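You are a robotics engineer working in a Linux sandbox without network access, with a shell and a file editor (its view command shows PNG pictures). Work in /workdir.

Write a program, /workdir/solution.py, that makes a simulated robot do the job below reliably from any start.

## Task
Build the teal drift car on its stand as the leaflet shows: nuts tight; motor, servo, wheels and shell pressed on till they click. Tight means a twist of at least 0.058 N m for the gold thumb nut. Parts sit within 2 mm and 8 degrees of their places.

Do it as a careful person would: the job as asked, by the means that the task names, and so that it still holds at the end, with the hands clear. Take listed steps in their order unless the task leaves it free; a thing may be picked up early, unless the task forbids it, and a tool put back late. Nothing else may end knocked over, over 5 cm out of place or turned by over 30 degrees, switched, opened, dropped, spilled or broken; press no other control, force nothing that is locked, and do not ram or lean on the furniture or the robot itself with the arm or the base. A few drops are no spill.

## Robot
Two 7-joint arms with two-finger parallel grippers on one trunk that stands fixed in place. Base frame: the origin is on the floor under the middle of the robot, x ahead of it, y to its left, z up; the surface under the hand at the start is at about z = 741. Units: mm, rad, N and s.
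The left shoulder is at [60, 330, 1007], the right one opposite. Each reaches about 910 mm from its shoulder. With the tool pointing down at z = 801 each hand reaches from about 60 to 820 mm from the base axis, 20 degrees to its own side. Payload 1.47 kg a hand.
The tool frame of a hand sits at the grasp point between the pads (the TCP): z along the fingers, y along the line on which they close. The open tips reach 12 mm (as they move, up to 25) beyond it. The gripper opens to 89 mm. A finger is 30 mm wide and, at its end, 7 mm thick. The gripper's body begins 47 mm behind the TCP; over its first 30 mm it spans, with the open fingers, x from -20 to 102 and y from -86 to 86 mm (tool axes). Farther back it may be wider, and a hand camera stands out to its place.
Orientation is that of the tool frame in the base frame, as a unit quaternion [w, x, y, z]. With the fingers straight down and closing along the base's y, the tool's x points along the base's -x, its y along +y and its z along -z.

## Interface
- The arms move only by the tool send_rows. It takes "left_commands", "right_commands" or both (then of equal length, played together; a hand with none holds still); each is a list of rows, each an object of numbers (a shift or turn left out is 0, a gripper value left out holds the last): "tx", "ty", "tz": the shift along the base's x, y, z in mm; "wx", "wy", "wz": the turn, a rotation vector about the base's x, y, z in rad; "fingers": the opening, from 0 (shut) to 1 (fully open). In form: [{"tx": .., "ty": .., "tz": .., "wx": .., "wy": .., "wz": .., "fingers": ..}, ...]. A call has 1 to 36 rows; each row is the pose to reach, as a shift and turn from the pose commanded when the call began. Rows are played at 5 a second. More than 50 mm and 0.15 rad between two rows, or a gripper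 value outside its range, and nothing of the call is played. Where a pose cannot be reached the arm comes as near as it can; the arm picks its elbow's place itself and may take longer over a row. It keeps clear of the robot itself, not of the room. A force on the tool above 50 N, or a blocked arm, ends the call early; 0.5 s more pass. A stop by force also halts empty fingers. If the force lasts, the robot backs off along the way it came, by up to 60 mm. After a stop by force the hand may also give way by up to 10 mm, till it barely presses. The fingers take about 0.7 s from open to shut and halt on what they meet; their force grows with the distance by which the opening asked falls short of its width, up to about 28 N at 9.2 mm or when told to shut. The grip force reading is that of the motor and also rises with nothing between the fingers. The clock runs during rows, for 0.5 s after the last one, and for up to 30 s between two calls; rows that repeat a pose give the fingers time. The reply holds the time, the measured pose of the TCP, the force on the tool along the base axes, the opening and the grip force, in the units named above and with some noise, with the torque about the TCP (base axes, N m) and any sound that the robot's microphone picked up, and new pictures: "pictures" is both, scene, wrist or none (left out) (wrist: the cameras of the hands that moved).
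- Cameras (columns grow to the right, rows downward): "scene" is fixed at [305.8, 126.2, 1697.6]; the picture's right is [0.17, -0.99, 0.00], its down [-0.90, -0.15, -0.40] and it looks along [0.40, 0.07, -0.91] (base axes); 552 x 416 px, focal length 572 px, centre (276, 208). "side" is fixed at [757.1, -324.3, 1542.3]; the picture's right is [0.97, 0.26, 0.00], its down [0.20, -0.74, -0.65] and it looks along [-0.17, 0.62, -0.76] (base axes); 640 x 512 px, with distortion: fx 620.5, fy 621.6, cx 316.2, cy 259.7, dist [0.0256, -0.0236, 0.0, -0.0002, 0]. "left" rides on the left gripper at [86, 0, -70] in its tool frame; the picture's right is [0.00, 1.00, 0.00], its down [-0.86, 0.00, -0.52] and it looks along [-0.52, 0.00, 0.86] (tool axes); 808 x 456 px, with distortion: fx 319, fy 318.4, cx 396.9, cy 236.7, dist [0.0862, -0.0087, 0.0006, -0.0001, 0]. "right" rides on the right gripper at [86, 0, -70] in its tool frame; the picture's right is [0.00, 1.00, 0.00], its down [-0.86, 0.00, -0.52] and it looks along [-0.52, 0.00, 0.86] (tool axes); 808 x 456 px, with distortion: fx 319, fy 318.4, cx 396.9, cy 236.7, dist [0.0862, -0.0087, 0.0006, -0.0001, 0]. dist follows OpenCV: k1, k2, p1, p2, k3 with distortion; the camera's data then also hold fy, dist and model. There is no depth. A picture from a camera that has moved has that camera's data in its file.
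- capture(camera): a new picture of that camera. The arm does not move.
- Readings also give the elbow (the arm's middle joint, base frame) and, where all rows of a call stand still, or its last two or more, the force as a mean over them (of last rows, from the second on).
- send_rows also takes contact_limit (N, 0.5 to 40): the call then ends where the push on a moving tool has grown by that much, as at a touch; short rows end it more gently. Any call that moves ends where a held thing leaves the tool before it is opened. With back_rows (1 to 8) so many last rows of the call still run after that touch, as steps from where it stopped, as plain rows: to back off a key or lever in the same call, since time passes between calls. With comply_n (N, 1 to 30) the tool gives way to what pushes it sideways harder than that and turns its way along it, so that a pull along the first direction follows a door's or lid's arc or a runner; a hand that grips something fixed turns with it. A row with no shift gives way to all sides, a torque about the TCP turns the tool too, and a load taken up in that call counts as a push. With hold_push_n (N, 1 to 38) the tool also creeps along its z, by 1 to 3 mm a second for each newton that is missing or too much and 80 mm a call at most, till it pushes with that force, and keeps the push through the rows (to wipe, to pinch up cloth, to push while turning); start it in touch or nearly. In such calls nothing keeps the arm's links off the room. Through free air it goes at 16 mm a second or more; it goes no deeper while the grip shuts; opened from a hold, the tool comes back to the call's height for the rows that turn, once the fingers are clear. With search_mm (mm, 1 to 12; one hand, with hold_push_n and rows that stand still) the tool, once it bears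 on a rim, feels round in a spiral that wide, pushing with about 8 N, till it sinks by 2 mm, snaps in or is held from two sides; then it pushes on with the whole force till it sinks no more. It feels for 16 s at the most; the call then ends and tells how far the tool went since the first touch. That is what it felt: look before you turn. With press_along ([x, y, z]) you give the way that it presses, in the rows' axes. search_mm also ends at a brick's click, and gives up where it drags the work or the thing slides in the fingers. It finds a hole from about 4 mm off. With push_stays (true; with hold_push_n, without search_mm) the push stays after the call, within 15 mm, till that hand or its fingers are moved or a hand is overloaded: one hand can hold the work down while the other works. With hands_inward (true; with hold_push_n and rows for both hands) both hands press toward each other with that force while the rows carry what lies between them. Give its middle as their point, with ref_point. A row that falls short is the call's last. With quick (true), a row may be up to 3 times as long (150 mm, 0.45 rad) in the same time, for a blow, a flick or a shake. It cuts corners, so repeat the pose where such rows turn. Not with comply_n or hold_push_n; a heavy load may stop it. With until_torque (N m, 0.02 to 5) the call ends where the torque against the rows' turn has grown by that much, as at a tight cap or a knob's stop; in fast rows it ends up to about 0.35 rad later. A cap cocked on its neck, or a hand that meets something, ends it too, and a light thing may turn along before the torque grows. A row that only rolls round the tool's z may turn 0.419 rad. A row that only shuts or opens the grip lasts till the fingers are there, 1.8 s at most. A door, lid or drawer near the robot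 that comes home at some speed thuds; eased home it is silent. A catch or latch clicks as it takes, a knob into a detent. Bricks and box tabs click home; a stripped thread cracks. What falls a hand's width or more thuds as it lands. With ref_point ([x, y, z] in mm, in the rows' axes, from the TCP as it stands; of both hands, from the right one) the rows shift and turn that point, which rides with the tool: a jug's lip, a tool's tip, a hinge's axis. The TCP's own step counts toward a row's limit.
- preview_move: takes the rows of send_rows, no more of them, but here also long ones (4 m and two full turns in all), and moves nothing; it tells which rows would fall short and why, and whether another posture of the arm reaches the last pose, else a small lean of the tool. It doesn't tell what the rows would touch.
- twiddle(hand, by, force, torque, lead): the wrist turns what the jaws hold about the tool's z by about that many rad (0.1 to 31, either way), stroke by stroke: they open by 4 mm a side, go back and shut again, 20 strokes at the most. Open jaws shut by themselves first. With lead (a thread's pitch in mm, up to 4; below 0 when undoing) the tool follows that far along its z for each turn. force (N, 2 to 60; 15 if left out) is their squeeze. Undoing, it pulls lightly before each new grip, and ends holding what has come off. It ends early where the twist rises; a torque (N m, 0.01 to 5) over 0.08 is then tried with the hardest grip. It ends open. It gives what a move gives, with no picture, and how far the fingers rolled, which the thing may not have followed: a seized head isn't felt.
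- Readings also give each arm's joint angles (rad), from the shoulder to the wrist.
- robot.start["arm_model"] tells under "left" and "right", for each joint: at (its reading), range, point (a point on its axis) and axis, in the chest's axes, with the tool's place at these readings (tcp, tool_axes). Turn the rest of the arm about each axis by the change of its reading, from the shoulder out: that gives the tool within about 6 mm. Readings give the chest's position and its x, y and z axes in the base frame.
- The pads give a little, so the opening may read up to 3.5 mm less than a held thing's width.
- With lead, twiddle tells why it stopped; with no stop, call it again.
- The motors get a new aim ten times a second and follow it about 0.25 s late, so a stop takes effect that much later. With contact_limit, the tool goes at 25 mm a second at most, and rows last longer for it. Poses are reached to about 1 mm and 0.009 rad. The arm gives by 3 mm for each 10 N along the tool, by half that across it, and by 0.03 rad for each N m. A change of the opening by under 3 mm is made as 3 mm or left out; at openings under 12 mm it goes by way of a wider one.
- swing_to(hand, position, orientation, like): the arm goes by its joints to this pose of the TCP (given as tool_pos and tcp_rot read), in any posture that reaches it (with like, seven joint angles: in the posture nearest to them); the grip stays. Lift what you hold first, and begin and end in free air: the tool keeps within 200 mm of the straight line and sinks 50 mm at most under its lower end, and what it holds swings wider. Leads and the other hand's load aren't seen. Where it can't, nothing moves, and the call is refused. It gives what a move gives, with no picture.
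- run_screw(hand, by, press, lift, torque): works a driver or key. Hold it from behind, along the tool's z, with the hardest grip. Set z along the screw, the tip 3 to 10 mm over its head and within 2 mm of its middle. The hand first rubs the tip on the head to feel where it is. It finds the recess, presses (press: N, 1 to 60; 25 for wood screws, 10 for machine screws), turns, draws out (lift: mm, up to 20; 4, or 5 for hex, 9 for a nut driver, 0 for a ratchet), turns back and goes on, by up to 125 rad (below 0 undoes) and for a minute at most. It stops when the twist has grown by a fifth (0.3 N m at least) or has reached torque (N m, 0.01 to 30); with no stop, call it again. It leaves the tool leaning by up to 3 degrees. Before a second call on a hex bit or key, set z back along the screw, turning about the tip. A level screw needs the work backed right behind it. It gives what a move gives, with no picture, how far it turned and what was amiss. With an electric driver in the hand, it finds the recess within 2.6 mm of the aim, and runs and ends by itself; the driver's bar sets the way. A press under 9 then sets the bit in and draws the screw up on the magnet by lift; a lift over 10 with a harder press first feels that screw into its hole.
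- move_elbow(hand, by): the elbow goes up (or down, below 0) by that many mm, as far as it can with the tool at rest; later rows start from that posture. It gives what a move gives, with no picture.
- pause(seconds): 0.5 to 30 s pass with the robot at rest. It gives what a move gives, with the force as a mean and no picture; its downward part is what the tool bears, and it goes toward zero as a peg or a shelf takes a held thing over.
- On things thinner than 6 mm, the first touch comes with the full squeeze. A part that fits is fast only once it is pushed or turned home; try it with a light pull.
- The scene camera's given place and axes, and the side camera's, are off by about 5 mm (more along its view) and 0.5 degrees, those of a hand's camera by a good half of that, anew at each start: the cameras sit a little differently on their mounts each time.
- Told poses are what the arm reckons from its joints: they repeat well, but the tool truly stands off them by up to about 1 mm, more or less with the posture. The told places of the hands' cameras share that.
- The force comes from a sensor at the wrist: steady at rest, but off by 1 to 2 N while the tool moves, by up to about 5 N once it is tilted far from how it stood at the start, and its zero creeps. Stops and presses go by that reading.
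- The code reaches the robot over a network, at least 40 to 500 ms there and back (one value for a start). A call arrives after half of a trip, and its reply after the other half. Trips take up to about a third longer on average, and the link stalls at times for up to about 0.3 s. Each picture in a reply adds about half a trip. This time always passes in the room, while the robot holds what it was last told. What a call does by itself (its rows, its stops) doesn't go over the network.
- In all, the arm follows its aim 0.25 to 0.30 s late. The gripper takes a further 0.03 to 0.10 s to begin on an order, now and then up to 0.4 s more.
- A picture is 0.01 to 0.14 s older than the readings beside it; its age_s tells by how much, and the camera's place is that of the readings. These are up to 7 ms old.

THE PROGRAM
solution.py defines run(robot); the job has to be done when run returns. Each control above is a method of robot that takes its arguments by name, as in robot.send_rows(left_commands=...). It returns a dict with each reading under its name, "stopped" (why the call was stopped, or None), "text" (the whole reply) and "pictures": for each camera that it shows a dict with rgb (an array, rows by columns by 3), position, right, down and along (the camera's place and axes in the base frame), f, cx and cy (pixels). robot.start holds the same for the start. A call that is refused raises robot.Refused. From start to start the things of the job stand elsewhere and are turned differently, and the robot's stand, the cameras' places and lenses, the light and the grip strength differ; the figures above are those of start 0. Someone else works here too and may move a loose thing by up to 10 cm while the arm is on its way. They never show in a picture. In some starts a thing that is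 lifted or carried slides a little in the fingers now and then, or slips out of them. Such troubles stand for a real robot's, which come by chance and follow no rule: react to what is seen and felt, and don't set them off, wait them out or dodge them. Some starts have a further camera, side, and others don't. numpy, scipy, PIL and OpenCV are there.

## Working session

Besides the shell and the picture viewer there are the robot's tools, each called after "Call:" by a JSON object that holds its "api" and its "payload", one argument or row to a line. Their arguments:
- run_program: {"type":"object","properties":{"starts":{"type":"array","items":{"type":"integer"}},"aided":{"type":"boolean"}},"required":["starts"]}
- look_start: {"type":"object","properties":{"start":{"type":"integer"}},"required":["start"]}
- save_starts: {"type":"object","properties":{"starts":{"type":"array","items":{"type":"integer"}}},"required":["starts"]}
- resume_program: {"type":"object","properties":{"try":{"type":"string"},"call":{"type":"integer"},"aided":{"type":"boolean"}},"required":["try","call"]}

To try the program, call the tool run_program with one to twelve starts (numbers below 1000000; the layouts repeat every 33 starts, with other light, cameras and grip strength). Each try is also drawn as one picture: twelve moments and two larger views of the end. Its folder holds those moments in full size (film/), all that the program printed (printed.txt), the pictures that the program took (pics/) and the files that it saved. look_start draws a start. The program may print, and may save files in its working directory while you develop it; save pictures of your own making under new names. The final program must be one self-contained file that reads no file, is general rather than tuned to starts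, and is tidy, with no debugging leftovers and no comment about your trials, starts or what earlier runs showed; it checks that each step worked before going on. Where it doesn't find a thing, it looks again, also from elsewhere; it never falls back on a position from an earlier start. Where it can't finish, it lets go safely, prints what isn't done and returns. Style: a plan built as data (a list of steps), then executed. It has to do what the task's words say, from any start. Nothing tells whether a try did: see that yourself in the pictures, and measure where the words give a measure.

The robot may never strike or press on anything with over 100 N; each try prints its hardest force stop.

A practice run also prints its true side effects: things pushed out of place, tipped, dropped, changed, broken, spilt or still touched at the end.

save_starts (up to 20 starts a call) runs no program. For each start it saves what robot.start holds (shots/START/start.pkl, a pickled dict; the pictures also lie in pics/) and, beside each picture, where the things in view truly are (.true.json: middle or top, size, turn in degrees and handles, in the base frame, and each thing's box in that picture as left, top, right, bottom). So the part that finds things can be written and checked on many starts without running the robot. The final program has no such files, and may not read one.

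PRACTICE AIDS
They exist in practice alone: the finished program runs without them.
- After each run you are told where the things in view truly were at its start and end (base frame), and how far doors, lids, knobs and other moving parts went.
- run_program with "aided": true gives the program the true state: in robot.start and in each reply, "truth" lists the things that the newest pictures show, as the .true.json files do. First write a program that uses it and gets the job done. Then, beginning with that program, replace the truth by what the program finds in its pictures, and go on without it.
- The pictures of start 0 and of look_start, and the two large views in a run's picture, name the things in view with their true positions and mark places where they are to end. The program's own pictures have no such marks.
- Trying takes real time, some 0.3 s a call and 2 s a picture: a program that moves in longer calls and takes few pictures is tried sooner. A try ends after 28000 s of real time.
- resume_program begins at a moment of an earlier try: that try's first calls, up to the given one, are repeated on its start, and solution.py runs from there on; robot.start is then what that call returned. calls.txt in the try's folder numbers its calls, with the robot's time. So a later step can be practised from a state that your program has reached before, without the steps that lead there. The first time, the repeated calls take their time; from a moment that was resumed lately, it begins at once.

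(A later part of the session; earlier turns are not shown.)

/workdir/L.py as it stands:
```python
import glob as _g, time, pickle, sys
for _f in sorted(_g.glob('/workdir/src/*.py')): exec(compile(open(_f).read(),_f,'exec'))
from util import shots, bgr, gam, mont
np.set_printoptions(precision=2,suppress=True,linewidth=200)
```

```bash
cd /workdir && cat src/h_steps.py
```

```text
# ---------------------------------------------------------------- looking round

def sight(eye, target, right):
    """The tool's pose that puts its camera at the eye, looking at the target."""
    along = unit(np.subtract(target, eye))
    right = unit(right - along * (right @ along))
    return pose(eye, np.array([right, np.cross(along, right), along]).T) @ inv(CAMERA)


TABLE_SIGHTS = [sight((-130, 140, 215), (-155, 140, -55), -Y), sight((40, 130, 225), (40, 130, -55), -Y),
                sight((30, -130, 225), (30, -130, -55), -Y), sight((-130, -140, 215), (-155, -140, -55), -Y)]
CAR_SIGHTS = [sight((0, 75, 125), (0, 0, 0), X), sight((0, -75, 125), (0, 0, 0), -X)]
FURTHER_SIGHTS = [sight((-100, -250, 215), (-100, -280, -55), -Y), sight((-230, 0, 200), (-260, 0, -55), -Y),
                  sight((-170, 0, 130), (-60, 0, -55), -Y), sight((90, 220, 200), (170, 260, -55), -Y),
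                  sight((110, 0, 190), (130, 0, -55), -Y), sight((40, -170, 200), (160, -240, -55), -Y)]
RIGHT_SIGHTS = [sight((-120, -200, 150), (-120, -200, -55), -Y), sight((-60, -200, 120), (-60, -240, -55), X),
                sight((-60, -270, 120), (-60, -200, -55), -X)]
STOCK = {SHELL: 1, DECK: 1, RACK: 2, REST: 1, BATTERY: 1, BUMPER: 1, CONTROLLER: 1, SERVO: 1, MOTOR: 1, NUT: 2, WHEEL: 4}


class Scout:
    """Moves the arms through the room, and keeps the room up to date from what they see."""

    def __init__(self, robot):
        self.robot, self.room, self.fallen = robot, None, set()
        self.arms = self.left, self.right = Arm(robot, 'left'), Arm(robot, 'right')

    def travel(self, arm, goal, joints):
        """Swings an arm to a pose; with a load, a short way at a time."""
        for frame, posture in route(arm, self.room, goal, joints):
            places = arm.model.forward(np.linspace(arm.joints, posture, 9))[0][:, :3, 3]
            pieces = int(np.linalg.norm(np.diff(places, axis=0), axis=1).sum() // 70) + 1 if arm.load else 1
            postures = np.linspace(arm.joints, posture, pieces + 1)[1:]
            for piece in zip([*arm.model.forward(postures)[0][:-1], frame], postures):
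                arm.swing(*piece)

    def go(self, arm, tool):
        """Takes the tool to a pose, if the arm can be there."""
        costs, postures = arm_costs(arm, self.room, tool[None], tool[None])
        if np.isfinite(costs[0]):
            self.travel(arm, tool, postures[0])
        return np.isfinite(costs[0])

    def park(self, arm):
        place = (400, -400, 1000) if arm is self.right else (400, self.room.car[1, 3] + 150, 1000)
        if np.linalg.norm(arm.tool[:3, 3] - place) > 10:
            self.go(arm, pose(place, FINGERS_DOWN))

    def look_from(self, arm, sights):
        """Pictures from those of the sights, given from the car, that the arm can take."""
        if not arm.load and arm.opening < WIDEST:
            arm.grip(WIDEST)
        return [arm.look() for tool in sights if self.go(arm, shifted(tool, self.room.car[:3, 3]))]

    def calibrate(self, arm, sights):
        views = self.look_from(arm, sights)
        arm.mount, level, count = calibrate(views, self.room.level)
        if count < 200:
            raise Trouble('the grid of the mat does not show')
        for view in views:
            view.frame = view.told @ arm.mount
        arm.calibrated = True
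        note('calibrated', arm.hand, step_between(np.eye(4), arm.mount), level, count, len(views))  # DEV
        return views, level

    def find_stand(self):
        """Finds the chassis, first roughly from the fixed camera, then from close by."""
        scene = View(self.robot.capture(camera='scene')['pictures']['scene'])
        car, _ = find_car([scene], (660, 150, TABLE_LEVEL + Room.STAND_HEIGHT), 180, 3)
        self.room = Room(pose((*car[:2, 3], TABLE_LEVEL + Room.STAND_HEIGHT)))
        self.park(self.right)
        views, level = self.calibrate(self.left, TABLE_SIGHTS + CAR_SIGHTS)
        car, _ = find_car(views, (*car[:2, 3], level + Room.STAND_HEIGHT), 45, 1)
        car, share = fit_edges(views[-2:], CHASSIS.shape, car, (1, 1, 1, 0.5, 0.5, 1), reaches=(4, 3, 2, 1.5, 1.2))
        note('car', fmt(car), share)  # DEV
        if share < 0.5:
            raise Trouble('the chassis is not found')
        self.room.car, self.room.level = car, level
        self.take_stock(views)

    def rests(self, kind):
        return [rest for rest in kind.rests if kind in self.fallen or rest[2, 2] > 0.9]

    def take_stock(self, views=None):
        """Finds all that is not yet on the car. Where something is missing, it looks again from elsewhere."""
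        room = self.room
        views = views or self.look_from(self.left, TABLE_SIGHTS + CAR_SIGHTS)
        for sights in ([], FURTHER_SIGHTS):
            views += self.look_from(self.left, sights)
            room.things = [thing for thing in room.things if thing.seat or thing is self.left.load]
            for kind, count in STOCK.items():
                for thing in find_lying(room, kind, views, count - room.count(kind), self.rests(kind)):
                    room.things.append(thing)
                    if kind is RACK:
                        room.things += find_in_rack(room, thing, views)
                    elif kind is DECK and thing.frame[2, 3] > room.level + 6:
                        thing.support = Thing(REST, shifted(thing.frame, -DECK.rests[1][:3, 3]), list(views))
                        room.things.append(thing.support)
            note_stock(self, views)  # DEV
            if all(room.count(kind) >= count for kind, count in STOCK.items() if kind.grips):
                return

    def confirm(self, thing, view):
        """Checks from close by that a thing lies where it was seen, and which way round."""
        room, kind, support = self.room, thing.kind, thing.support
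        screens = [screen for screen in room.screens(thing) if not support or screen[1] is not support.frame]
        if evidence(kind, [view], thing.frame, screens) < LEAST_EVIDENCE / 2:
            raise Trouble(f'the {kind.name} is not where it was')
        views = thing.views = thing.views + [view]
        if kind is WHEEL and support:
            before = support.frame
            support.frame = settle(room, RACK, support.views + [view], before, room.screens(support), 2)
            for wheel in room.things:
                if wheel.support is support:
                    wheel.frame = support.frame @ inv(before) @ wheel.frame
        else:
            about = pose(thing.middle)
            starts = [thing.frame] + [about @ pose(turn=Z * np.pi) @ inv(about) @ thing.frame] * (kind.spins == 1)
            options = [settle(room, kind, views, frame, screens, 2.5) for frame in starts]
            note('  options', [round(evidence(kind, [view], frame, screens), 2) for frame in options])  # DEV
            thing.frame = max(options, key=lambda frame: evidence(kind, [view], frame, screens))
            if support:
                support.frame = shifted(thing.frame, -DECK.rests[1][:3, 3])
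        if kind is WHEEL and spokes_side(views, thing.frame, screens) < -0.03:
            thing.frame = thing.frame @ OVER

    def refit_car(self, view):
        """The chassis as it shows in this view; it has some play on its stand."""
        load = self.left.load
        screens = [(thing.kind.shape, thing.frame) for thing in self.room.things if thing.seat]
        screens += [(load.kind.shape, view.tool @ load.held)] if load else []
        car, share = fit_edges([view], CHASSIS.shape, self.room.car, (0.5, 0.5, 0.3, 0.2, 0.2, 0.5), screens, (4, 3, 2, 1.5))
        note('  car', step_between(self.room.car, car), share)  # DEV
        return car if share > 0.4 else self.room.car


# ---------------------------------------------------------------- handling parts

IN_HAND = (0.25, 0.5, 2, 0.5, 2.5, 2)
PROBES = [(0, 0), (1.2, 0), (-1.2, 0), (0, 1.2), (0, -1.2), (2.4, 0), (-2.4, 0),
          (1.4, 1.4), (-1.4, -1.4), (1.4, -1.4), (-1.4, 1.4), (0, 0)]


def squared(held, grip):
    """The pose that a thing takes between the pads: in their middle, its faces flat on them."""
    across, middle = held[:3, grip.axis], grip.face.mean(0)
    turn = rot(np.cross(across, Y * np.sign(across[1]))) @ held[:3, :3]
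    return pose(apply(held, middle) * [1, 0, 1] - turn @ middle, turn)


class Handler(Scout):
    """Takes parts, lays them down and brings them to their seats."""

    def refit_load(self, arm):
        """Looks how the load sits in the fingers now."""
        thing, view = arm.load, arm.look()
        start = view.tool @ thing.held
        frame, share = fit_edges([view], thing.kind.shape, start, freedoms(thing.held, IN_HAND))
        note('  held', (inv(view.tool) @ frame)[:3, 3] - thing.held[:3, 3], rotvec(inv(view.tool) @ frame @ inv(thing.held)) * 100, share, evidence(thing.kind, [view], frame), arm.width)  # DEV
        keep(view, 'held', kind=thing.kind.name, at=frame, before=start)  # DEV
        thing.frame = frame
        return view, inv(view.tool) @ frame

    def take(self, stance):
        """Takes a thing where it lies. Returns False where a close look calls for another stance."""
        arm, thing, grip, room = stance.arm, stance.thing, stance.grip, self.room
        note_take(self, stance)  # DEV
        arm.grip(stance.opening)
        self.travel(arm, stance.path[-1], stance.joints)
        thing.frame = stance.frame
        self.confirm(thing, arm.look())
        note('  hover', step_between(stance.frame, thing.frame))  # DEV
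        keep(thing.views[-1], 'hover', kind=thing.kind.name, at=thing.frame)  # DEV
        path = thing.frame @ inv(stance.frame) @ stance.path
        clear = hand_costs(room.obstacles(thing), hand_spans(grip.width, stance.opening), path[None], 0)
        if gap(thing.frame, stance.frame)[1] > 0.2 or not np.isfinite(clear[0]):
            return False
        arm.tare()
        if not arm.move(path[2], path[1], contact_limit=5):
            raise Trouble('the hand met something')
        spread = freedoms(thing.frame, (1, 1, 0.1, 0.1, 0.1, 2))
        view, before = arm.look(), thing.frame
        thing.frame, share = fit_edges([view], thing.kind.shape, thing.frame, spread, room.screens(thing), (3, 2, 1.5))
        note('  near', step_between(before, thing.frame), share)  # DEV
        keep(view, 'near', kind=thing.kind.name, at=thing.frame)  # DEV
        path = thing.frame @ inv(stance.frame) @ stance.path
        arm.tare()
        arm.move(path[0], speed=20, contact_limit=4)
        reached = gap(arm.tool, path[0])[0] < 2
        note('  down', step_between(path[0], arm.tool), arm.force, arm.stopped and 'stop')  # DEV
        if reached:
            arm.grip(grip.width - 10)
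        if not reached or not -5 < arm.width - grip.width < 3:
            note('  width', arm.width)  # DEV
            arm.grip(stance.opening)
            arm.move(*path[1:])
            raise Trouble(f'the fingers missed the {thing.kind.name}')
        thing.held, thing.grip = squared(inv(arm.tool) @ thing.frame, grip), grip
        thing.support, thing.views, arm.load = None, [], thing
        arm.move(*path[1:], speed=60)
        return True

    def let_go(self, arm, spare):
        thing, arm.load = arm.load, None
        arm.grip(max(arm.width, thing.grip.width) + spare)
        thing.held = None

    def lay(self, stance):
        """Lays the load down, by touch."""
        arm, thing = stance.arm, stance.arm.load
        self.travel(arm, stance.path[-1], stance.joints)
        _, held = self.refit_load(arm)
        goal = stance.frame @ inv(held)
        arm.tare()
        if arm.move(shifted(goal, 8 * Z), contact_limit=5):
            arm.tare()
            arm.move(shifted(goal, -2 * Z), speed=12, contact_limit=2.5)
        note('  laid', step_between(goal, arm.tool), arm.force, arm.stopped and 'stop')  # DEV
        path = goal @ inv(stance.path[0]) @ stance.path[1:]
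        if arm.tool[2, 3] > goal[2, 3] + 4:
            arm.move(*path)
            raise Trouble('something lies where the part was to be laid')
        thing.frame = shifted(stance.frame, (arm.tool - goal)[:3, 3] * [1, 1, 0])
        self.let_go(arm, 8)
        arm.move(*path, speed=60)

    def put_down(self, arm):
        """Lays the load on the table, whichever way up the grasp allows."""
        thing = arm.load
        for rest in thing.kind.rests:
            lays = lay_stances(arm, self.room, thing, rest, thing.grip, inv(thing.held)[None], np.zeros(1),
                               self.left.model.shoulder)
            if lays and not rest[2, 3]:
                return self.lay(lays[0])
        raise Trouble(f'there is no place to lay the {thing.kind.name}')

    def relocate(self, take, lay):
        if take.arm is self.right:
            self.park(self.left)
            if not self.right.calibrated:
                self.calibrate(self.right, RIGHT_SIGHTS)
        if self.take(take):
            self.lay(lay)
        self.park(self.right)

    def fetch(self, seat):
        """Gets a part for the seat into the left hand. One that lies awkwardly is first laid somewhere better."""
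        room, moved = self.room, False
        for _ in range(6):
            things = [thing for thing in room.things if thing.kind is seat.kind and not thing.seat]
            if not things:
                raise Trouble(f'no {seat.kind.name} is in sight')
            takes = direct_takes(self.left, room, things, seat)
            moves = None
            if not takes or (takes[0].cost > 4.3 and not moved):
                rests = [rest for rest in seat.kind.rests if not rest[2, 3]][:1 if takes else None]
                options = (relocation(self.arms, room, thing, rest) for rest in rests for thing in things)
                moves = next(filter(None, options), None)
            if moves and not (takes and takes[0].cost < moves[0].cost + 1.5):
                note(' relocating to', fmt(moves[1].frame), moves[1].cost, takes[0].cost if takes else None)  # DEV
                self.relocate(*moves)
                moved = True
            elif not takes:
                break
            elif self.take(takes[0]):
                return
        raise Trouble(f'the {seat.kind.name} cannot be taken')

    def feel(self, seat, goal, out):
        """Moves the load in along the way out till it bears. Returns how far out it still is."""
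        arm = self.left

        def depth():
            return (arm.tool - goal)[:3, 3] @ out

        arm.tare()
        if not arm.move(shifted(goal, out * (seat.short or -1)), speed=8, contact_limit=3):
            for _ in range(4):
                if depth() < seat.short + 0.5 or arm.force @ out > 0.7 * seat.push:
                    break
                arm.lean(-out * seat.push, goal)
        note('  felt', (arm.tool - goal)[:3, 3], arm.force, arm.sounds)  # DEV
        return depth()

    def insert(self, seat):
        """Brings the load over its seat by sight and into it by feel. Returns the seat's pose and the tool's there."""
        arm, thing, room = self.left, self.left.load, self.room
        options = seat_stances(arm, room, thing, seat, inv(thing.held)[None], np.zeros(1), thing.grip.width, least=-1)
        if not options:
            self.put_down(arm)
            raise Trouble(f'the {thing.kind.name} sits badly in the fingers')
        stance, way, out = options[0], seat.way(room.car), room.car[:3, :3] @ seat.out
        place = inv(room.car) @ shifted(stance.frame, -out * seat.short)
        self.travel(arm, stance.path[-1], stance.joints)
        for _ in range(2):
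            view, held = self.refit_load(arm)
            frame = self.refit_car(view) @ place
            goal = frame @ inv(held)
            arm.move(shifted(goal, way[1]), speed=40)
        thing.held = held
        checkpoint(self, 'over')  # DEV
        doubt = unit(np.cross(out, np.cross(view.eye - frame[:3, 3], out)))
        depths, arm.sounds = [], []
        for along, across in PROBES:
            aim = shifted(goal, along * doubt + across * np.cross(out, doubt))
            if depths:
                arm.move(shifted(arm.tool, out * (seat.entry + 1.5 - depths[-1])), shifted(aim, way[1]), speed=25)
            depths.append(self.feel(seat, aim, out))
            if depths[-1] < seat.caught or depths[-1] < np.median(depths) - 1.6 or arm.clicked:
                return frame, aim
        arm.move(shifted(arm.tool, out * (seat.entry + 2.5 - depths[-1])), stance.path[-1], speed=40)
        raise Trouble(f'the {thing.kind.name} does not find its seat')

    def inspect(self, thing, frame):
        """Checks that a part that was let go lies in that pose; where one view leaves doubt, more are taken."""
        kind, views = thing.kind, [self.left.look()]
        screens = [(other.kind.shape, other.frame) for other in self.room.things if other.seat and other is not thing]
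        for sights, most in (([], 0.75), (CAR_SIGHTS, 1)):
            views += self.look_from(self.left, sights)
            thing.frame, share = fit_edges(views, kind.shape, frame, (2, 2, 1.5, 5, 5, 5), screens, (7, 5, 3, 2, 1.5))
            distance, angle = kind.apart(frame, thing.frame)
            note('  inspect', thing.frame[:3, 3] - frame[:3, 3], round(distance, 2), round(angle / DEG, 1), share, evidence(kind, views, thing.frame, screens))  # DEV
            keep(views[-1], 'inspect', kind=kind.name, at=thing.frame, before=frame)  # DEV
            if distance < 2.6 * most and angle < 7 * DEG * most and evidence(kind, views, thing.frame, screens) > LEAST_EVIDENCE:
                return
        thing.seat = None
        raise Trouble(f'the {kind.name} does not sit right')


# ---------------------------------------------------------------- making parts fast

TIGHT = 0.1


class Builder(Handler):
    """Carries out steps."""

    def push_till_click(self, square, way, most):
        """Pushes harder and harder till it clicks, then eases off."""
        arm = self.left
        for push in range(8, most + 1, 4):
            if arm.clicked:
                break
            arm.lean(way * push, square)
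            note('  push', push, (arm.tool - square)[:3, 3], arm.force, arm.sounds)  # DEV
        arm.lean(0 * way, square)
        return arm.clicked

    def push_home(self, step, goal):
        """Clicks a part home while the fingers hold it."""
        way = self.room.car[:3, :3] @ step.seat.out
        if not self.push_till_click(goal, -way, 28):
            self.left.move(*[shifted(goal, by) for by in step.seat.way(self.room.car)], speed=25)
            raise Trouble(f'the {step.seat.kind.name} does not click')

    def press_home(self, step, thing):
        """Clicks a part home under the tips of the shut fingers."""
        arm = self.left
        if arm.clicked:
            return
        yaws, offsets = range(0, 360, 15), np.array([0, -3, 3, -6, 6])
        poses = np.array([pose(step.point + Z * (tip_depth(0) - 0.5), rot(Z * yaw * DEG) @ FINGERS_DOWN) @ pose(X * offset)
                          for yaw in yaws for offset in offsets])
        options = stances(arm, self.room, thing, thing.frame[None], poses, np.tile(abs(offsets) / 12, len(yaws)),
                          hand_spans(0, 0), np.outer((5, 12, 25), Z))
        if not options:
            raise Trouble(f'the {thing.kind.name} cannot be pressed')
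        path = options[0].path
        arm.grip(0)
        self.travel(arm, path[-1], options[0].joints)
        arm.look()
        arm.move(path[1])
        arm.tare()
        arm.move(shifted(path[0], -Z), speed=8, contact_limit=3)
        clicked = self.push_till_click(arm.tool, -Z, 32)
        arm.move(path[2], path[3], speed=40)
        if not clicked:
            raise Trouble(f'the {thing.kind.name} does not click')

    def screw_down(self, step, thing):
        """Turns a nut, stroke by stroke within the room that the fingers have, till it is tight."""
        arm, grip, room = self.left, NUT.grips[0], self.room
        options = seat_stances(arm, room, thing, step.seat, *grasps(NUT, grip, (0,), (0,)), grip.width)
        if not options:
            raise Trouble('the nut cannot be turned')
        stance, opening = options[0], grip.width + 5
        arm.grip(opening)
        self.travel(arm, stance.path[-1], stance.joints)
        goal = self.refit_car(arm.look()) @ inv(room.car) @ stance.path[0]
        rolls = np.arange(-15, 16) / 10
        free = room.obstacles(thing).clearance(hand_spans(grip.width, opening), np.array([
            stance.path[0] @ pose(turn=Z * roll) for roll in rolls])) > 0.5
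        wrist = stance.joints[6] + rolls * np.sign(arm.model.axes[6] @ arm.model.tool[:3, 2])
        free &= abs(wrist) < arm.model.limits[6, 1] - 0.15
        low = max(rolls[~free & (rolls < 0)], default=-1.6) + 0.1
        high = min(rolls[~free & (rolls > 0)], default=1.6) - 0.1
        note('  rolls', low, high, fmt(stance.grasp))  # DEV
        checkpoint(self, 'screw')  # DEV

        def turned(start, stop, pace):
            return [goal @ pose(turn=Z * roll) for roll in np.linspace(start, stop, int(abs(stop - start) / pace) + 2)[1:]]

        arm.move(goal @ pose(turn=Z * low), speed=25)
        for stroke in range(int(60 / (high - low))):
            arm.grip(grip.width - 5)
            before = arm.torque  # DEV
            tight = not arm.follow(turned(low, high, 0.15), until_torque=TIGHT)
            note('  stroke', stroke, (arm.tool - goal)[:3, 3], arm.force, before, arm.torque, arm.width, self.robot.last['left_grip_force'], arm.stopped, arm.sounds)  # DEV
            arm.grip(opening)
            if tight:
                return arm.move(shifted(arm.aim, 30 * Z), speed=40)
            arm.follow(turned(high, low, 0.4))
        arm.move(shifted(arm.aim, 30 * Z), speed=40)
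        raise Trouble('the nut does not come tight')

    def put_on(self, step):
        """Fetches a part, sets it on its seat and lets go of it."""
        arm, seat = self.left, step.seat
        if not arm.load:
            self.fetch(seat)
        thing = arm.load
        frame, goal = self.insert(seat)
        if step.held:
            step.held(self, step, goal)
        else:
            arm.lean(0 * Z, goal)
        self.let_go(arm, 5)
        thing.seat, thing.frame = seat, frame
        arm.move(shifted(arm.aim, 35 * Z), speed=40)
        self.inspect(thing, shifted(frame, Z * step.proud))
        thing.frame = frame
        return thing

    def recover(self, kind):
        """Gets the hands clear after a mishap, and finds out where everything is now."""
        self.fallen.add(kind)
        for arm in self.arms:
            if arm.tool[2, 3] < self.room.car[2, 3] + 70:
                arm.move(shifted(arm.tool, 30 * Z), speed=40, contact_limit=8)
        if self.right.load:
            self.put_down(self.right)
        self.park(self.right)
        if not self.left.load:
            self.take_stock()

    def carry_out(self, step, attempts=6):
        for attempt in range(attempts):
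            try:
                if attempt:
                    self.recover(step.seat.kind)
                if attempt and attempt % 2 == 0 and self.left.load:
                    self.put_down(self.left)
                thing = next((thing for thing in self.room.things if thing.seat is step.seat), None) or self.put_on(step)
                if step.after:
                    step.after(self, step, thing)
                return True
            except Trouble as trouble:
                print(f'{step.text}: {trouble}')
                note('TROUBLE', trouble)  # DEV
        return False


# ---------------------------------------------------------------- the plan

@dataclass
class Step:
    """A step of the leaflet: where its part goes, and what makes it fast while `held` or `after` letting go.
    Till then it stands `proud` of its seat; `point` is where to press it."""
    text: str
    seat: Seat
    held: object = None
    after: object = None
    proud: float = 0
    point: tuple = (0, 0, 0)


def across_car(x):
    return pose((x, 0, FLOOR), -Z * np.pi / 2)


PLAN = [
    Step('press the motor in', Seat(MOTOR, across_car(62.47), 3.5, 2.7), after=Builder.press_home, proud=1.4, point=(0, 0, 15.85)),
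    Step('press the servo in', Seat(SERVO, across_car(-32.07), 3.5, 2.7), after=Builder.press_home, proud=1.4, point=(2, 0, 14.27)),
    Step('set the speed controller in', Seat(CONTROLLER, across_car(12.9), 3.5, 2)),
    Step('set the battery in', Seat(BATTERY, across_car(-5.6), 3.5, 2)),
    Step('set the bumper on its pins', Seat(BUMPER, across_car(-67.55), 11, 5, push=6)),
    Step('set the top deck on its studs', Seat(DECK, pose((np.mean(STUDS), 0, SHOULDER)), 10, 7.3, short=6, grips=2,
                                               pitches=range(-35, 36, 5), offsets=range(-8, 9, 2), push=3)),
    *[Step(f'tighten the {end} nut', Seat(NUT, pose((x, 0, 15.2)), 8.2, 6.2, pitches=(0,), offsets=(0,), push=3),
           after=Builder.screw_down, proud=4.1) for end, x in zip(('front', 'rear'), STUDS)],
    *[Step(f'press the {end} {side} wheel on',
           Seat(WHEEL, pose((x, s * 26, AXLE_Z), -s * X * np.pi / 2), 6, 3.4, out=s * Y, pitches=range(-130, 131, 10),
                offsets=(0, -4, 4, -8, 8, -10, 10)), held=Builder.push_home)
      for side, s in (('right', 1), ('left', -1)) for end, x in zip(('front', 'rear'), AXLES)],
    Step('press the shell on', Seat(SHELL, pose((-2.1, 0, 4)), 14, 6, offsets=(0, -8, 8)), held=Builder.push_home)]


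def run(robot):
    builder, left_to_do = Builder(robot), list(PLAN)
    builder.find_stand()
    while left_to_do and builder.carry_out(left_to_do[0]):
        left_to_do.pop(0)
    builder.park(builder.left)
    for step in left_to_do:
        print(f'not done: {step.text}')
```

```bash
cd /workdir && cat exp.py; ls runs | tail -20; for d in runs/019*; do echo $d; tail -60 $d/notes.txt | cut -c1-220; done
```

```text
def experiment(robot):
    job, k = restore(robot, '/workdir/runs/018_start2/state_0304_screw.pkl')
    arm, room, step = job.left, job.room, PLAN[6]
    thing = next(t for t in room.things if t.seat is step.seat); grip = NUT.grips[0]
    stance = seat_stances(arm, room, thing, step.seat, *grasps(NUT, grip, (0,), (0,)), grip.width)[0]
    goal = job.refit_car(arm.look()) @ inv(room.car) @ stance.path[0]
    def R(a): return goal @ pose(turn=Z * a)
    def roll(): return rotvec(inv(goal) @ arm.tool)[2]
    def show(tag): print(tag, f'roll {roll():.3f} tz {arm.torque[2]:.2f}', arm.force, arm.width, robot.last['left_grip_force'], (arm.stopped or '')[:110], arm.sounds, robot.time)
    arm.move(R(-0.3), speed=25); show('down')
    for lim in (0.05, 0.07, 0.09, 0.11, 0.14, 0.18):
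        arm.grip(0); show(' shut')
        arm.follow([R(a) for a in np.arange(-0.25, 0.51, 0.05)], until_torque=lim); show(f'limit {lim}')
        arm.grip(grip.width + 5); arm.follow([R(0.1), R(-0.3)] if roll() > 0.05 else [R(-0.3)])
    arm.grip(0); show('shut')
    for a in np.arange(-0.27, 0.0, 0.04):
        arm.follow([R(a)]); show(' step')
    arm.follow([R(a) for a in np.arange(0.1, 1.5, 0.15)]); show('long')
    arm.grip(grip.width + 5); arm.follow([R(a) for a in (1.1, 0.7, 0.3, -0.1, -0.4)])
    for force, tq in ((15, 0.07), (28, 0.1)):
        arm.call('twiddle', True, hand='left', by=0.9, force=force, torque=tq, lead=0.7); show('twiddle'); print('    ', robot.last['text'].split('chest axes')[1][55:].replace('\n', ' | '))
        arm.aim = arm.tool; arm.move(R(-0.4))
    for lim in (0.04, 0.058, 0.08):
        arm.move(R(0.3)); arm.grip(0); show(' shut')
        arm.follow([R(a) for a in np.arange(0.25, -0.21, -0.05)], until_torque=lim); show(f'undo {lim}')
        arm.grip(grip.width + 5)
013_start43
014_start2
015_start2
016_start43
017_start0
017_start1
017_start10
017_start11
017_start2
017_start3
017_start4
017_start5
017_start6
017_start7
017_start8
017_start9
018_start2
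018_start7
018_start9
019_start2
runs/019_start2
[305 0s]   car [-0.15 -0.34  0.11  0.1  -0.08 -1.5 ] 0.70
[357 644s] END cpu 1.52 wall 88.78
```

```bash
cd /workdir; cat dv.py sim.py ft.py
```

```text
exec(open('L.py').read())
KINDS={k.name:k for k in list(globals().values()) if isinstance(k,Kind)}
def rdir(run): return _g.glob(f'/workdir/runs/{run:03d}_*')[0] if isinstance(run,int) else run
def loadv(f):
    d=pickle.load(open(f,'rb')); v=View.__new__(View); v.__dict__.update(d); v.size=np.array(v.rgb.shape[1::-1]); v.cache={}; v.screens=[]; v.file=f; return v
def kept(run): return [loadv(f) for f in sorted(_g.glob(rdir(run)+'/view*.pkl'))]
def over(v,items,sc=3,pad=14,g=0.7,around=None,dots=True):
    L=[]
    for sh,T in items:
        idx,o=sh.seen_edges(apply(inv(T),v.eye)); P=apply(T,sh.points[idx]); m=v.shows(P); L.append((v.project(P)[m],o[m]))
    px=L[0][0] if around is None else v.project(around)
    if len(px)==0: return np.zeros((10,10,3),np.uint8)
    lo=np.maximum(px.min(0)-pad,0).astype(int); hi=np.minimum(px.max(0)+pad,v.size).astype(int)
    im=cv2.resize(gam(v.rgb[lo[1]:hi[1],lo[0]:hi[0],::-1],g),None,fx=sc,fy=sc,interpolation=cv2.INTER_CUBIC)
    for k,(px,oo) in enumerate(L if dots else []):
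        for p,o in zip(px,oo): cv2.circle(im,tuple((((p-lo+.5)*sc-.5)*16).astype(int)),10,((0,255,0) if o else (0,255,255)) if k==0 else (255,0,255),-1,cv2.LINE_AA,4)
    return im
def sheet(V,cols=4,sc=3,pad=14,out='v/m.png',car=False,dots=True):
    mont([over(v,[(KINDS[v.kind].shape,v.at)]+([(CHASSIS.shape,v.car)] if car and hasattr(v,'car') else []),sc,pad,dots=dots) for v in V],cols,out,labels=[v.file[-7:-4]+' '+v.tag for v in V])
def log(run): return pickle.load(open(rdir(run)+'/log.pkl','rb'))
exec(open('L.py').read()); exec(open('dev1.py').read().split('def start_number')[0])
def setup(s):
    class R: start=pickle.load(open(f'/workdir/shots/{s}/start.pkl','rb'))
    return true_room(s),Arm(R,'left'),Arm(R,'right')
def spot(x,y=0,z=FLOOR,yaw=-90): return pose((x,y,z),Z*yaw*DEG)
SEATS=[Seat(MOTOR,spot(62.47),3.5,2.5),Seat(SERVO,spot(-32.07),3.5,2.5),Seat(CONTROLLER,spot(12.9),3.5,2),Seat(BATTERY,spot(-5.6),3.5,2),Seat(BUMPER,spot(-67.55),11,5),
 Seat(DECK,spot(np.mean(STUDS),0,SHOULDER,0),10,7.3,6,grips=2,pitches=range(-35,36,5),offsets=range(-8,9,2))]+[Seat(NUT,spot(x,0,15.2),8.2,6.2,pitches=(0,),offsets=(0,)) for x in STUDS]+\
 [Seat(WHEEL,pose((x,s*26,AXLE_Z),-s*X*np.pi/2),6,3.7,0,s*Y,1,tuple(range(-130,131,10)),(0,-4,4,-8,8,-10,10)) for s in (1,-1) for x in AXLES]+[Seat(SHELL,spot(-2.1,0,4,0),14,14,offsets=(0,-8,8))]
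def describe(arm,take,thing,seat,room):
    g=take.grasp; grip=take.grip; loc=(grip.face.mean(0)-g[:3,3])@g[:3,:3]
    til=lambda T:np.degrees(np.arccos(-T[2,2]))
    return f"{take.cost:.1f}(ax{grip.axis} o{-loc[0]:.0f} d{tip_depth(grip.width)-loc[2]:.1f} t{til(take.path[0]):.0f})"
if __name__=='__main__':
  for s in map(int,sys.argv[1:]):
    room,L,Rr=setup(s); print('start',s,end=': '); t00=time.time()
    for seat in SEATS:
        c=[t for t in room.things if t.kind is seat.kind and not t.fitted]
        if not c: print('missing',seat.kind.name,end=' '); continue
        tk=direct_takes(L,room,c,seat); th=tk[0].thing if tk else c[0]
        if not tk or tk[0].cost>4.3: print(seat.kind.name[:5],th.frame[:2,3].round(),describe(L,tk[0],th,seat,room) if tk else 'NONE',end=' ')
        if not tk or tk[0].cost>4.3:
            t0=time.time(); r=relocation([L,Rr],room,th,UPRIGHT)
            if r is None: print('NO RELOCATION',end=' ')
            else:
                th.frame=r[1].frame; tk=direct_takes(L,room,[th],seat)
                print('->',r[0].arm.hand[0],describe(L,r[0],th,seat,room),r[1].frame[:2,3].round(),f'{r[1].cost:.1f}',f'then {tk[0].cost:.1f}' if tk else 'THEN NONE',f'{time.time()-t0:.0f}s',end=' | ')
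        th.frame=room.car@seat.frame; th.fitted=True
    print(f'[{time.time()-t00:.0f}s]',flush=True)
exec(open('dv.py').read()); exec(open('dev1.py').read())
def survey_of(d):
    V=[v for v in kept(d) if v.tag=='survey'][:6]
    fingers=Shape([block(*span,'black') for span in hand_spans(88.8,88.8)[:10]],spacing=50)
    for v in V: v.screens=[(fingers,v.tool)]
    room=Room(V[0].car); level=V[0].level
    car=shifted(room.car,Z*(level-room.level))
    car,_=find_car(V,car[:3,3],30,1)
    room.car,sh=fit_edges(V[-2:],CHASSIS.shape,car,(1,1,1,.5,.5,1),reaches=(4,3,2,1.5,1.2)); room.level=level
    return V,room,sh
if __name__=='__main__':
  for d in sys.argv[1:]:
    s=int(d.split('start')[-1]); V,room,sh=survey_of(d); tr=true_room(s)
    print(d,room.car[:3,3],f'{sh:.2f}',tr.car[:2,3])
    for kind,n in ((SHELL,1),(DECK,1),(RACK,2),(BATTERY,1),(BUMPER,1),(CONTROLLER,1),(SERVO,1),(MOTOR,1),(NUT,2)):
        t0=time.time(); F=find_lying(room,kind,V,9,[r for r in kind.rests if r[2,2]>.9]); out=[]
        for k,th in enumerate(F):
            sc=evidence(kind,V,th.frame,room.screens())
            e=min((kind.apart(th.frame,t.frame) for t in tr.things if t.kind is kind),default=(-1,0))
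            out.append(f'{sc:.2f}:{e[0]:.1f}/{e[1]/DEG:.0f}'+('!!' if k<n and (e[0]>2.5 or e[1]>.1) else ''))
        room.things+=F[:n]
        print(f'{kind.name[:4]}[{time.time()-t0:.1f}s]',*out,'MISSING'*(len(F)<n),end='| ')
    print()
    for rack in [t for t in room.things if t.kind is RACK]:
        for w in find_in_rack(room,rack,V):
            e=min((WHEEL.apart(w.frame,t.frame) for t in tr.things if t.kind is WHEEL))
            print(f'   wheel ev {evidence(WHEEL,V,w.frame,room.screens(rack)):.2f} (empty {evidence(WHEEL,V,rack.frame@pose((0,0,16.45),X*np.pi/2),room.screens(rack)):.2f}) side {spokes_side(V,w.frame,room.screens(rack)):.2f} err {e[0]:.1f}/{e[1]/DEG:.0f}',end='')
    print()
```

```bash
cd /workdir && cat runs/019_start2/printed.txt | cut -c1-400; grep -n stroke runs/018_start2/notes.txt | head -40 | cut -c1-200
```

```text
down roll -0.299 tz 0.01 [-0.3 -0.2  0.2] 17.1 0.1  [] 552.6
 shut roll -0.299 tz 0.01 [-0.8 -0.3  0.3] 12.9 27.9  [] 553.8
limit 0.05 roll -0.288 tz -0.03 [ 0.1 -0.7  0.4] 12.9 27.6 stopped in row 2 (left hand): the torque grew by the amount asked; the commanded pose is now the measured one [] 554.8
 shut roll -0.297 tz 0.02 [ 0.  -0.2  0. ] 12.9 28.0  [] 558.2
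limit 0.07 roll -0.244 tz -0.02 [-0.4 -0.8  0.3] 12.9 27.9 stopped in row 3 (left hand): the torque grew by the amount asked; the commanded pose is now the measured one [] 559.3
 shut roll -0.301 tz 0.01 [-0.4  0.   0.2] 12.9 27.9  [] 562.6
limit 0.09 roll -0.235 tz -0.03 [ 0.1 -0.5  0.2] 12.9 28.1 stopped in row 3 (left hand): the torque grew by the amount asked; the commanded pose is now the measured one [] 563.8
 shut roll -0.307 tz 0.00 [-0.3  0.1  0.2] 12.9 27.4  [] 567.1
limit 0.11 roll 0.407 tz -0.01 [-0.4 -0.3  0.2] 12.9 27.6 stopped in row 15 (left hand): the torque grew by the amount asked; the commanded pose is now the measured one [] 571.7
 shut roll -0.306 tz 0.01 [-0.4 -0.2  0.3] 12.9 27.7  [] 575.3
limit 0.14 roll 0.490 tz 0.08 [-0.3 -0.1  0.4] 12.9 27.7  [] 580.3
 shut roll -0.308 tz 0.00 [-0.7 -0.2  0.7] 12.9 28.2  [] 583.9
limit 0.18 roll 0.490 tz 0.08 [-0.1  0.   0.2] 12.9 27.7  [] 588.9
shut roll -0.305 tz -0.01 [-0.6 -0.3  0. ] 12.9 28.4  [] 592.5
 step roll -0.280 tz 0.08 [-0.8  0.   0.1] 12.9 28.3  [] 593.3
 step roll -0.244 tz 0.08 [-0.6  0.   0.2] 12.9 27.5  [] 594.1
 step roll -0.203 tz 0.08 [-0.3 -0.2  0. ] 12.9 28.3  [] 595.0
 step roll -0.155 tz 0.08 [-0.2 -0.2 -0.1] 12.9 28.1  [] 595.8
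 step roll -0.118 tz 0.08 [ 0.1 -0.4  0.1] 12.9 28.0  [] 596.7
 step roll -0.076 tz 0.09 [-0.4 -0.3  0.1] 12.9 28.0  [] 597.5
 step roll -0.039 tz 0.08 [-0.4 -0.1  0.2] 12.9 27.4  [] 598.3
long roll 1.442 tz 0.06 [-0.9 -0.1  0.6] 12.9 28.2  [] 601.0
twiddle roll -0.297 tz -0.01 [-0.5 -0.1  0.3] 19.9 0.1 the twist at the wrist rose to the torque asked for [] 614.9
     ingers rolled: 0.017 | strokes: 2 | stopped: the twist at the wrist rose to the torque asked for
twiddle roll -0.230 tz 0.00 [-0.6 -0.2  0.1] 20.7 0.1 the twist at the wrist rose to the torque asked for [] 627.6
     ingers rolled: 0.017 | strokes: 2 | stopped: the twist at the wrist rose to the torque asked for
 shut roll 0.299 tz 0.00 [-0.2 -0.4  0.3] 12.9 27.8  [] 632.2
undo 0.04 roll 0.280 tz 0.06 [-0.1  0.4  0.3] 12.9 27.9 stopped in row 2 (left hand): the torque grew by the amount asked; the commanded pose is now the measured one [] 633.1
 shut roll 0.301 tz 0.00 [-0.3  0.   0.5] 12.9 28.0  [] 636.7
undo 0.058 roll 0.254 tz 0.05 [-0.3  0.7  0.3] 12.9 27.9 stopped in row 3 (left hand): the torque grew by the amount asked; the commanded pose is now the measured one [] 637.8
 shut roll 0.309 tz 0.00 [-0.7  0.   0.3] 12.9 28.0  [] 641.3
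undo 0.08 roll 0.268 tz 0.04 [-0.3  0.5  0.2] 12.9 28.0 stopped in row 3 (left hand): the torque grew by the amount asked; the commanded pose is now the measured one [] 642.4
98:[208 303s]   stroke 0 [-0.08 -0.39 -0.07] [-0.6 -0.3  0. ] [ 0.05 -0.01  0.  ] [0.08 0.   0.01] 12.90 15.80 None []
99:[212 313s]   stroke 1 [-0.18 -0.19  0.23] [-0.7 -0.4  0. ] [0.07 0.02 0.01] [0.12 0.01 0.02] 12.90 15.00 None []
100:[216 323s]   stroke 2 [-0.38  0.21 -0.07] [-3.   0.8  0.7] [ 0.08 -0.01  0.  ] [0.15 0.09 0.01] 12.90 15.20 None []
101:[220 332s]   stroke 3 [-0.48  0.01  0.23] [-2.9  0.9  0.7] [0.05 0.   0.  ] [0.1  0.04 0.02] 12.90 15.80 None []
102:[224 342s]   stroke 4 [-0.38 -0.09 -0.07] [-0.9  0.2 -0.2] [0.07 0.01 0.01] [ 0.05 -0.02  0.  ] 12.90 16.20 None []
103:[228 351s]   stroke 5 [-0.28 -0.39 -0.17] [-0.4 -0.2  0.2] [0.07 0.02 0.01] [0.09 0.04 0.02] 12.90 15.60 None []
104:[232 361s]   stroke 6 [-0.58  0.11 -0.07] [-0.4 -0.1  0.1] [0.07 0.01 0.01] [0.06 0.04 0.01] 12.90 14.70 None []
105:[236 371s]   stroke 7 [-0.38  0.01 -0.07] [-0.5  0.  -0.2] [ 0.08 -0.01  0.  ] [0.06 0.03 0.  ] 12.90 14.50 None []
106:[240 381s]   stroke 8 [-0.18 -0.19  0.03] [-1.4 -0.2  0. ] [0.06 0.02 0.01] [ 0.07 -0.01  0.02] 12.90 15.10 None []
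107:[244 390s]   stroke 9 [-0.38  0.01 -0.17] [-0.5 -0.1  0. ] [0.06 0.02 0.01] [0.03 0.05 0.  ] 12.90 15.40 None []
108:[248 400s]   stroke 10 [-0.38 -0.19  0.33] [-0.3  0.   0.1] [0.05 0.03 0.01] [0.05 0.06 0.02] 12.90 15.30 None []
109:[252 410s]   stroke 11 [-0.28 -0.09  0.23] [-1.   0.   0.2] [0.05 0.05 0.01] [0.07 0.03 0.  ] 12.90 15.50 None []
110:[256 420s]   stroke 12 [ 0.52 -0.19  0.23] [-0.3 -0.5 -0.2] [0.03 0.   0.  ] [0.06 0.02 0.01] 12.90 14.30 None []
111:[260 431s]   stroke 13 [ 0.42 -0.19  0.03] [-0.7  0.   0.1] [0.05 0.03 0.04] [0.03 0.   0.05] 12.90 15.30 None []
112:[264 442s]   stroke 14 [ 0.62 -0.29  0.03] [-0.7 -0.3  0.1] [0.04 0.02 0.02] [0.06 0.02 0.02] 12.90 15.10 None []
113:[268 455s]   stroke 15 [0.42 0.01 0.23] [-0.5 -0.4  0. ] [0.07 0.05 0.  ] [0.07 0.   0.03] 12.90 16.50 None []
114:[272 468s]   stroke 16 [ 0.12 -0.29  0.13] [-0.4 -0.2  0.3] [0.07 0.03 0.  ] [0.04 0.02 0.03] 12.90 16.10 None []
115:[276 482s]   stroke 17 [ 0.02 -0.09  0.43] [-0.4 -0.2  0.2] [0.06 0.02 0.  ] [0.06 0.05 0.04] 12.90 15.00 None []
116:[280 496s]   stroke 18 [ 0.32 -0.19  0.13] [-0.2 -0.5 -0.1] [0.01 0.04 0.  ] [0.09 0.03 0.05] 12.90 15.40 None []
117:[284 508s]   stroke 19 [0.22 0.11 0.13] [-0.1 -0.3  0.2] [0.06 0.01 0.  ] [0.09 0.02 0.02] 12.90 14.80 None []
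122:[307 562s]   stroke 0 [ 0.42 -0.21 -0.56] [-0.3  0.   0.7] [0.01 0.02 0.  ] [0.03 0.05 0.03] 12.90 15.30 None []
123:[311 574s]   stroke 1 [ 0.22 -0.11 -0.26] [-0.3 -0.1  0.6] [0.03 0.02 0.  ] [0.05 0.03 0.04] 12.90 15.20 None []
124:[315 584s]   stroke 2 [ 0.12 -0.21  0.14] [ 0.4 -0.1  0.1] [0.06 0.04 0.04] [0.05 0.04 0.01] 12.90 15.50 None []
125:[319 598s]   stroke 3 [ 0.12 -0.21  0.04] [-0.5 -0.3  0.7] [0.04 0.02 0.  ] [0.06 0.01 0.04] 12.90 15.20 None []
126:[323 612s]   stroke 4 [-0.08  0.29 -0.66] [-0.5 -0.3  0.6] [0.06 0.04 0.  ] [0.07 0.   0.03] 12.90 15.70 None []
127:[327 625s]   stroke 5 [0.02 0.09 0.34] [-0.3 -0.2  0.4] [0.05 0.   0.01] [0.06 0.04 0.04] 12.90 15.00 None []
128:[331 638s]   stroke 6 [ 0.22 -0.11  0.14] [-0.7 -0.3  0.3] [0.05 0.03 0.  ] [ 0.07 -0.01  0.03] 12.90 15.30 None []
129:[335 650s]   stroke 7 [ 0.02  0.19 -0.06] [-0.6 -0.1  0.6] [ 0.05  0.01 -0.01] [0.06 0.03 0.04] 12.90 15.20 None []
130:[339 663s]   stroke 8 [0.02 0.09 0.24] [-0.6 -0.4  0.6] [0.09 0.02 0.  ] [ 0.09 -0.01  0.02] 12.90 15.30 None []
131:[343 674s]   stroke 9 [ 0.02 -0.11 -0.46] [-0.3 -0.1  0.5] [0.06 0.01 0.02] [0.05 0.04 0.03] 12.90 15.40 None []
132:[347 687s]   stroke 10 [-0.08 -0.11 -0.16] [-0.3  0.   0.3] [0.07 0.03 0.  ] [0.06 0.02 0.03] 12.90 15.00 None []
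133:[351 700s]   stroke 11 [ 0.12 -0.11  0.24] [-0.4 -0.1  0.7] [0.08 0.01 0.  ] [0.05 0.02 0.05] 12.90 14.60 None []
134:[355 713s]   stroke 12 [ 0.02  0.09 -0.16] [-0.1 -0.1  0.6] [0.03 0.01 0.  ] [ 0.04 -0.02  0.02] 12.90 14.90 None []
135:[359 726s]   stroke 13 [ 0.22 -0.11 -0.46] [-0.5  0.1  0.4] [ 0.07 -0.01  0.  ] [ 0.03 -0.04  0.05] 12.90 16.60 None []
136:[363 739s]   stroke 14 [ 0.32 -0.11 -0.26] [-0.9  0.2  0.7] [ 0.03 -0.02  0.  ] [ 0.03 -0.01  0.05] 12.90 16.50 None []
137:[367 751s]   stroke 15 [ 0.02 -0.11  0.14] [-0.6  0.   0.8] [ 0.04 -0.01  0.  ] [ 0.04 -0.01  0.03] 12.90 16.50 None []
138:[371 764s]   stroke 16 [ 0.12 -0.01  0.44] [-0.8  0.1  0.6] [ 0.03 -0.01  0.02] [ 0.04 -0.03  0.05] 12.90 16.60 None []
139:[375 777s]   stroke 17 [-0.18  0.29  0.14] [-0.8 -0.1  0.6] [ 0.04 -0.01  0.  ] [ 0.06 -0.03  0.06] 12.90 16.00 None []
140:[379 791s]   stroke 18 [ 0.12 -0.01 -0.06] [-0.7 -0.1  0.7] [0.01 0.02 0.  ] [ 0.06 -0.03  0.04] 12.90 16.60 None []
141:[383 803s]   stroke 19 [-0.08  0.09 -0.36] [-0.8 -0.1  0.6] [ 0.   -0.02  0.  ] [ 0.04 -0.04  0.03] 12.90 14.30 None []
```

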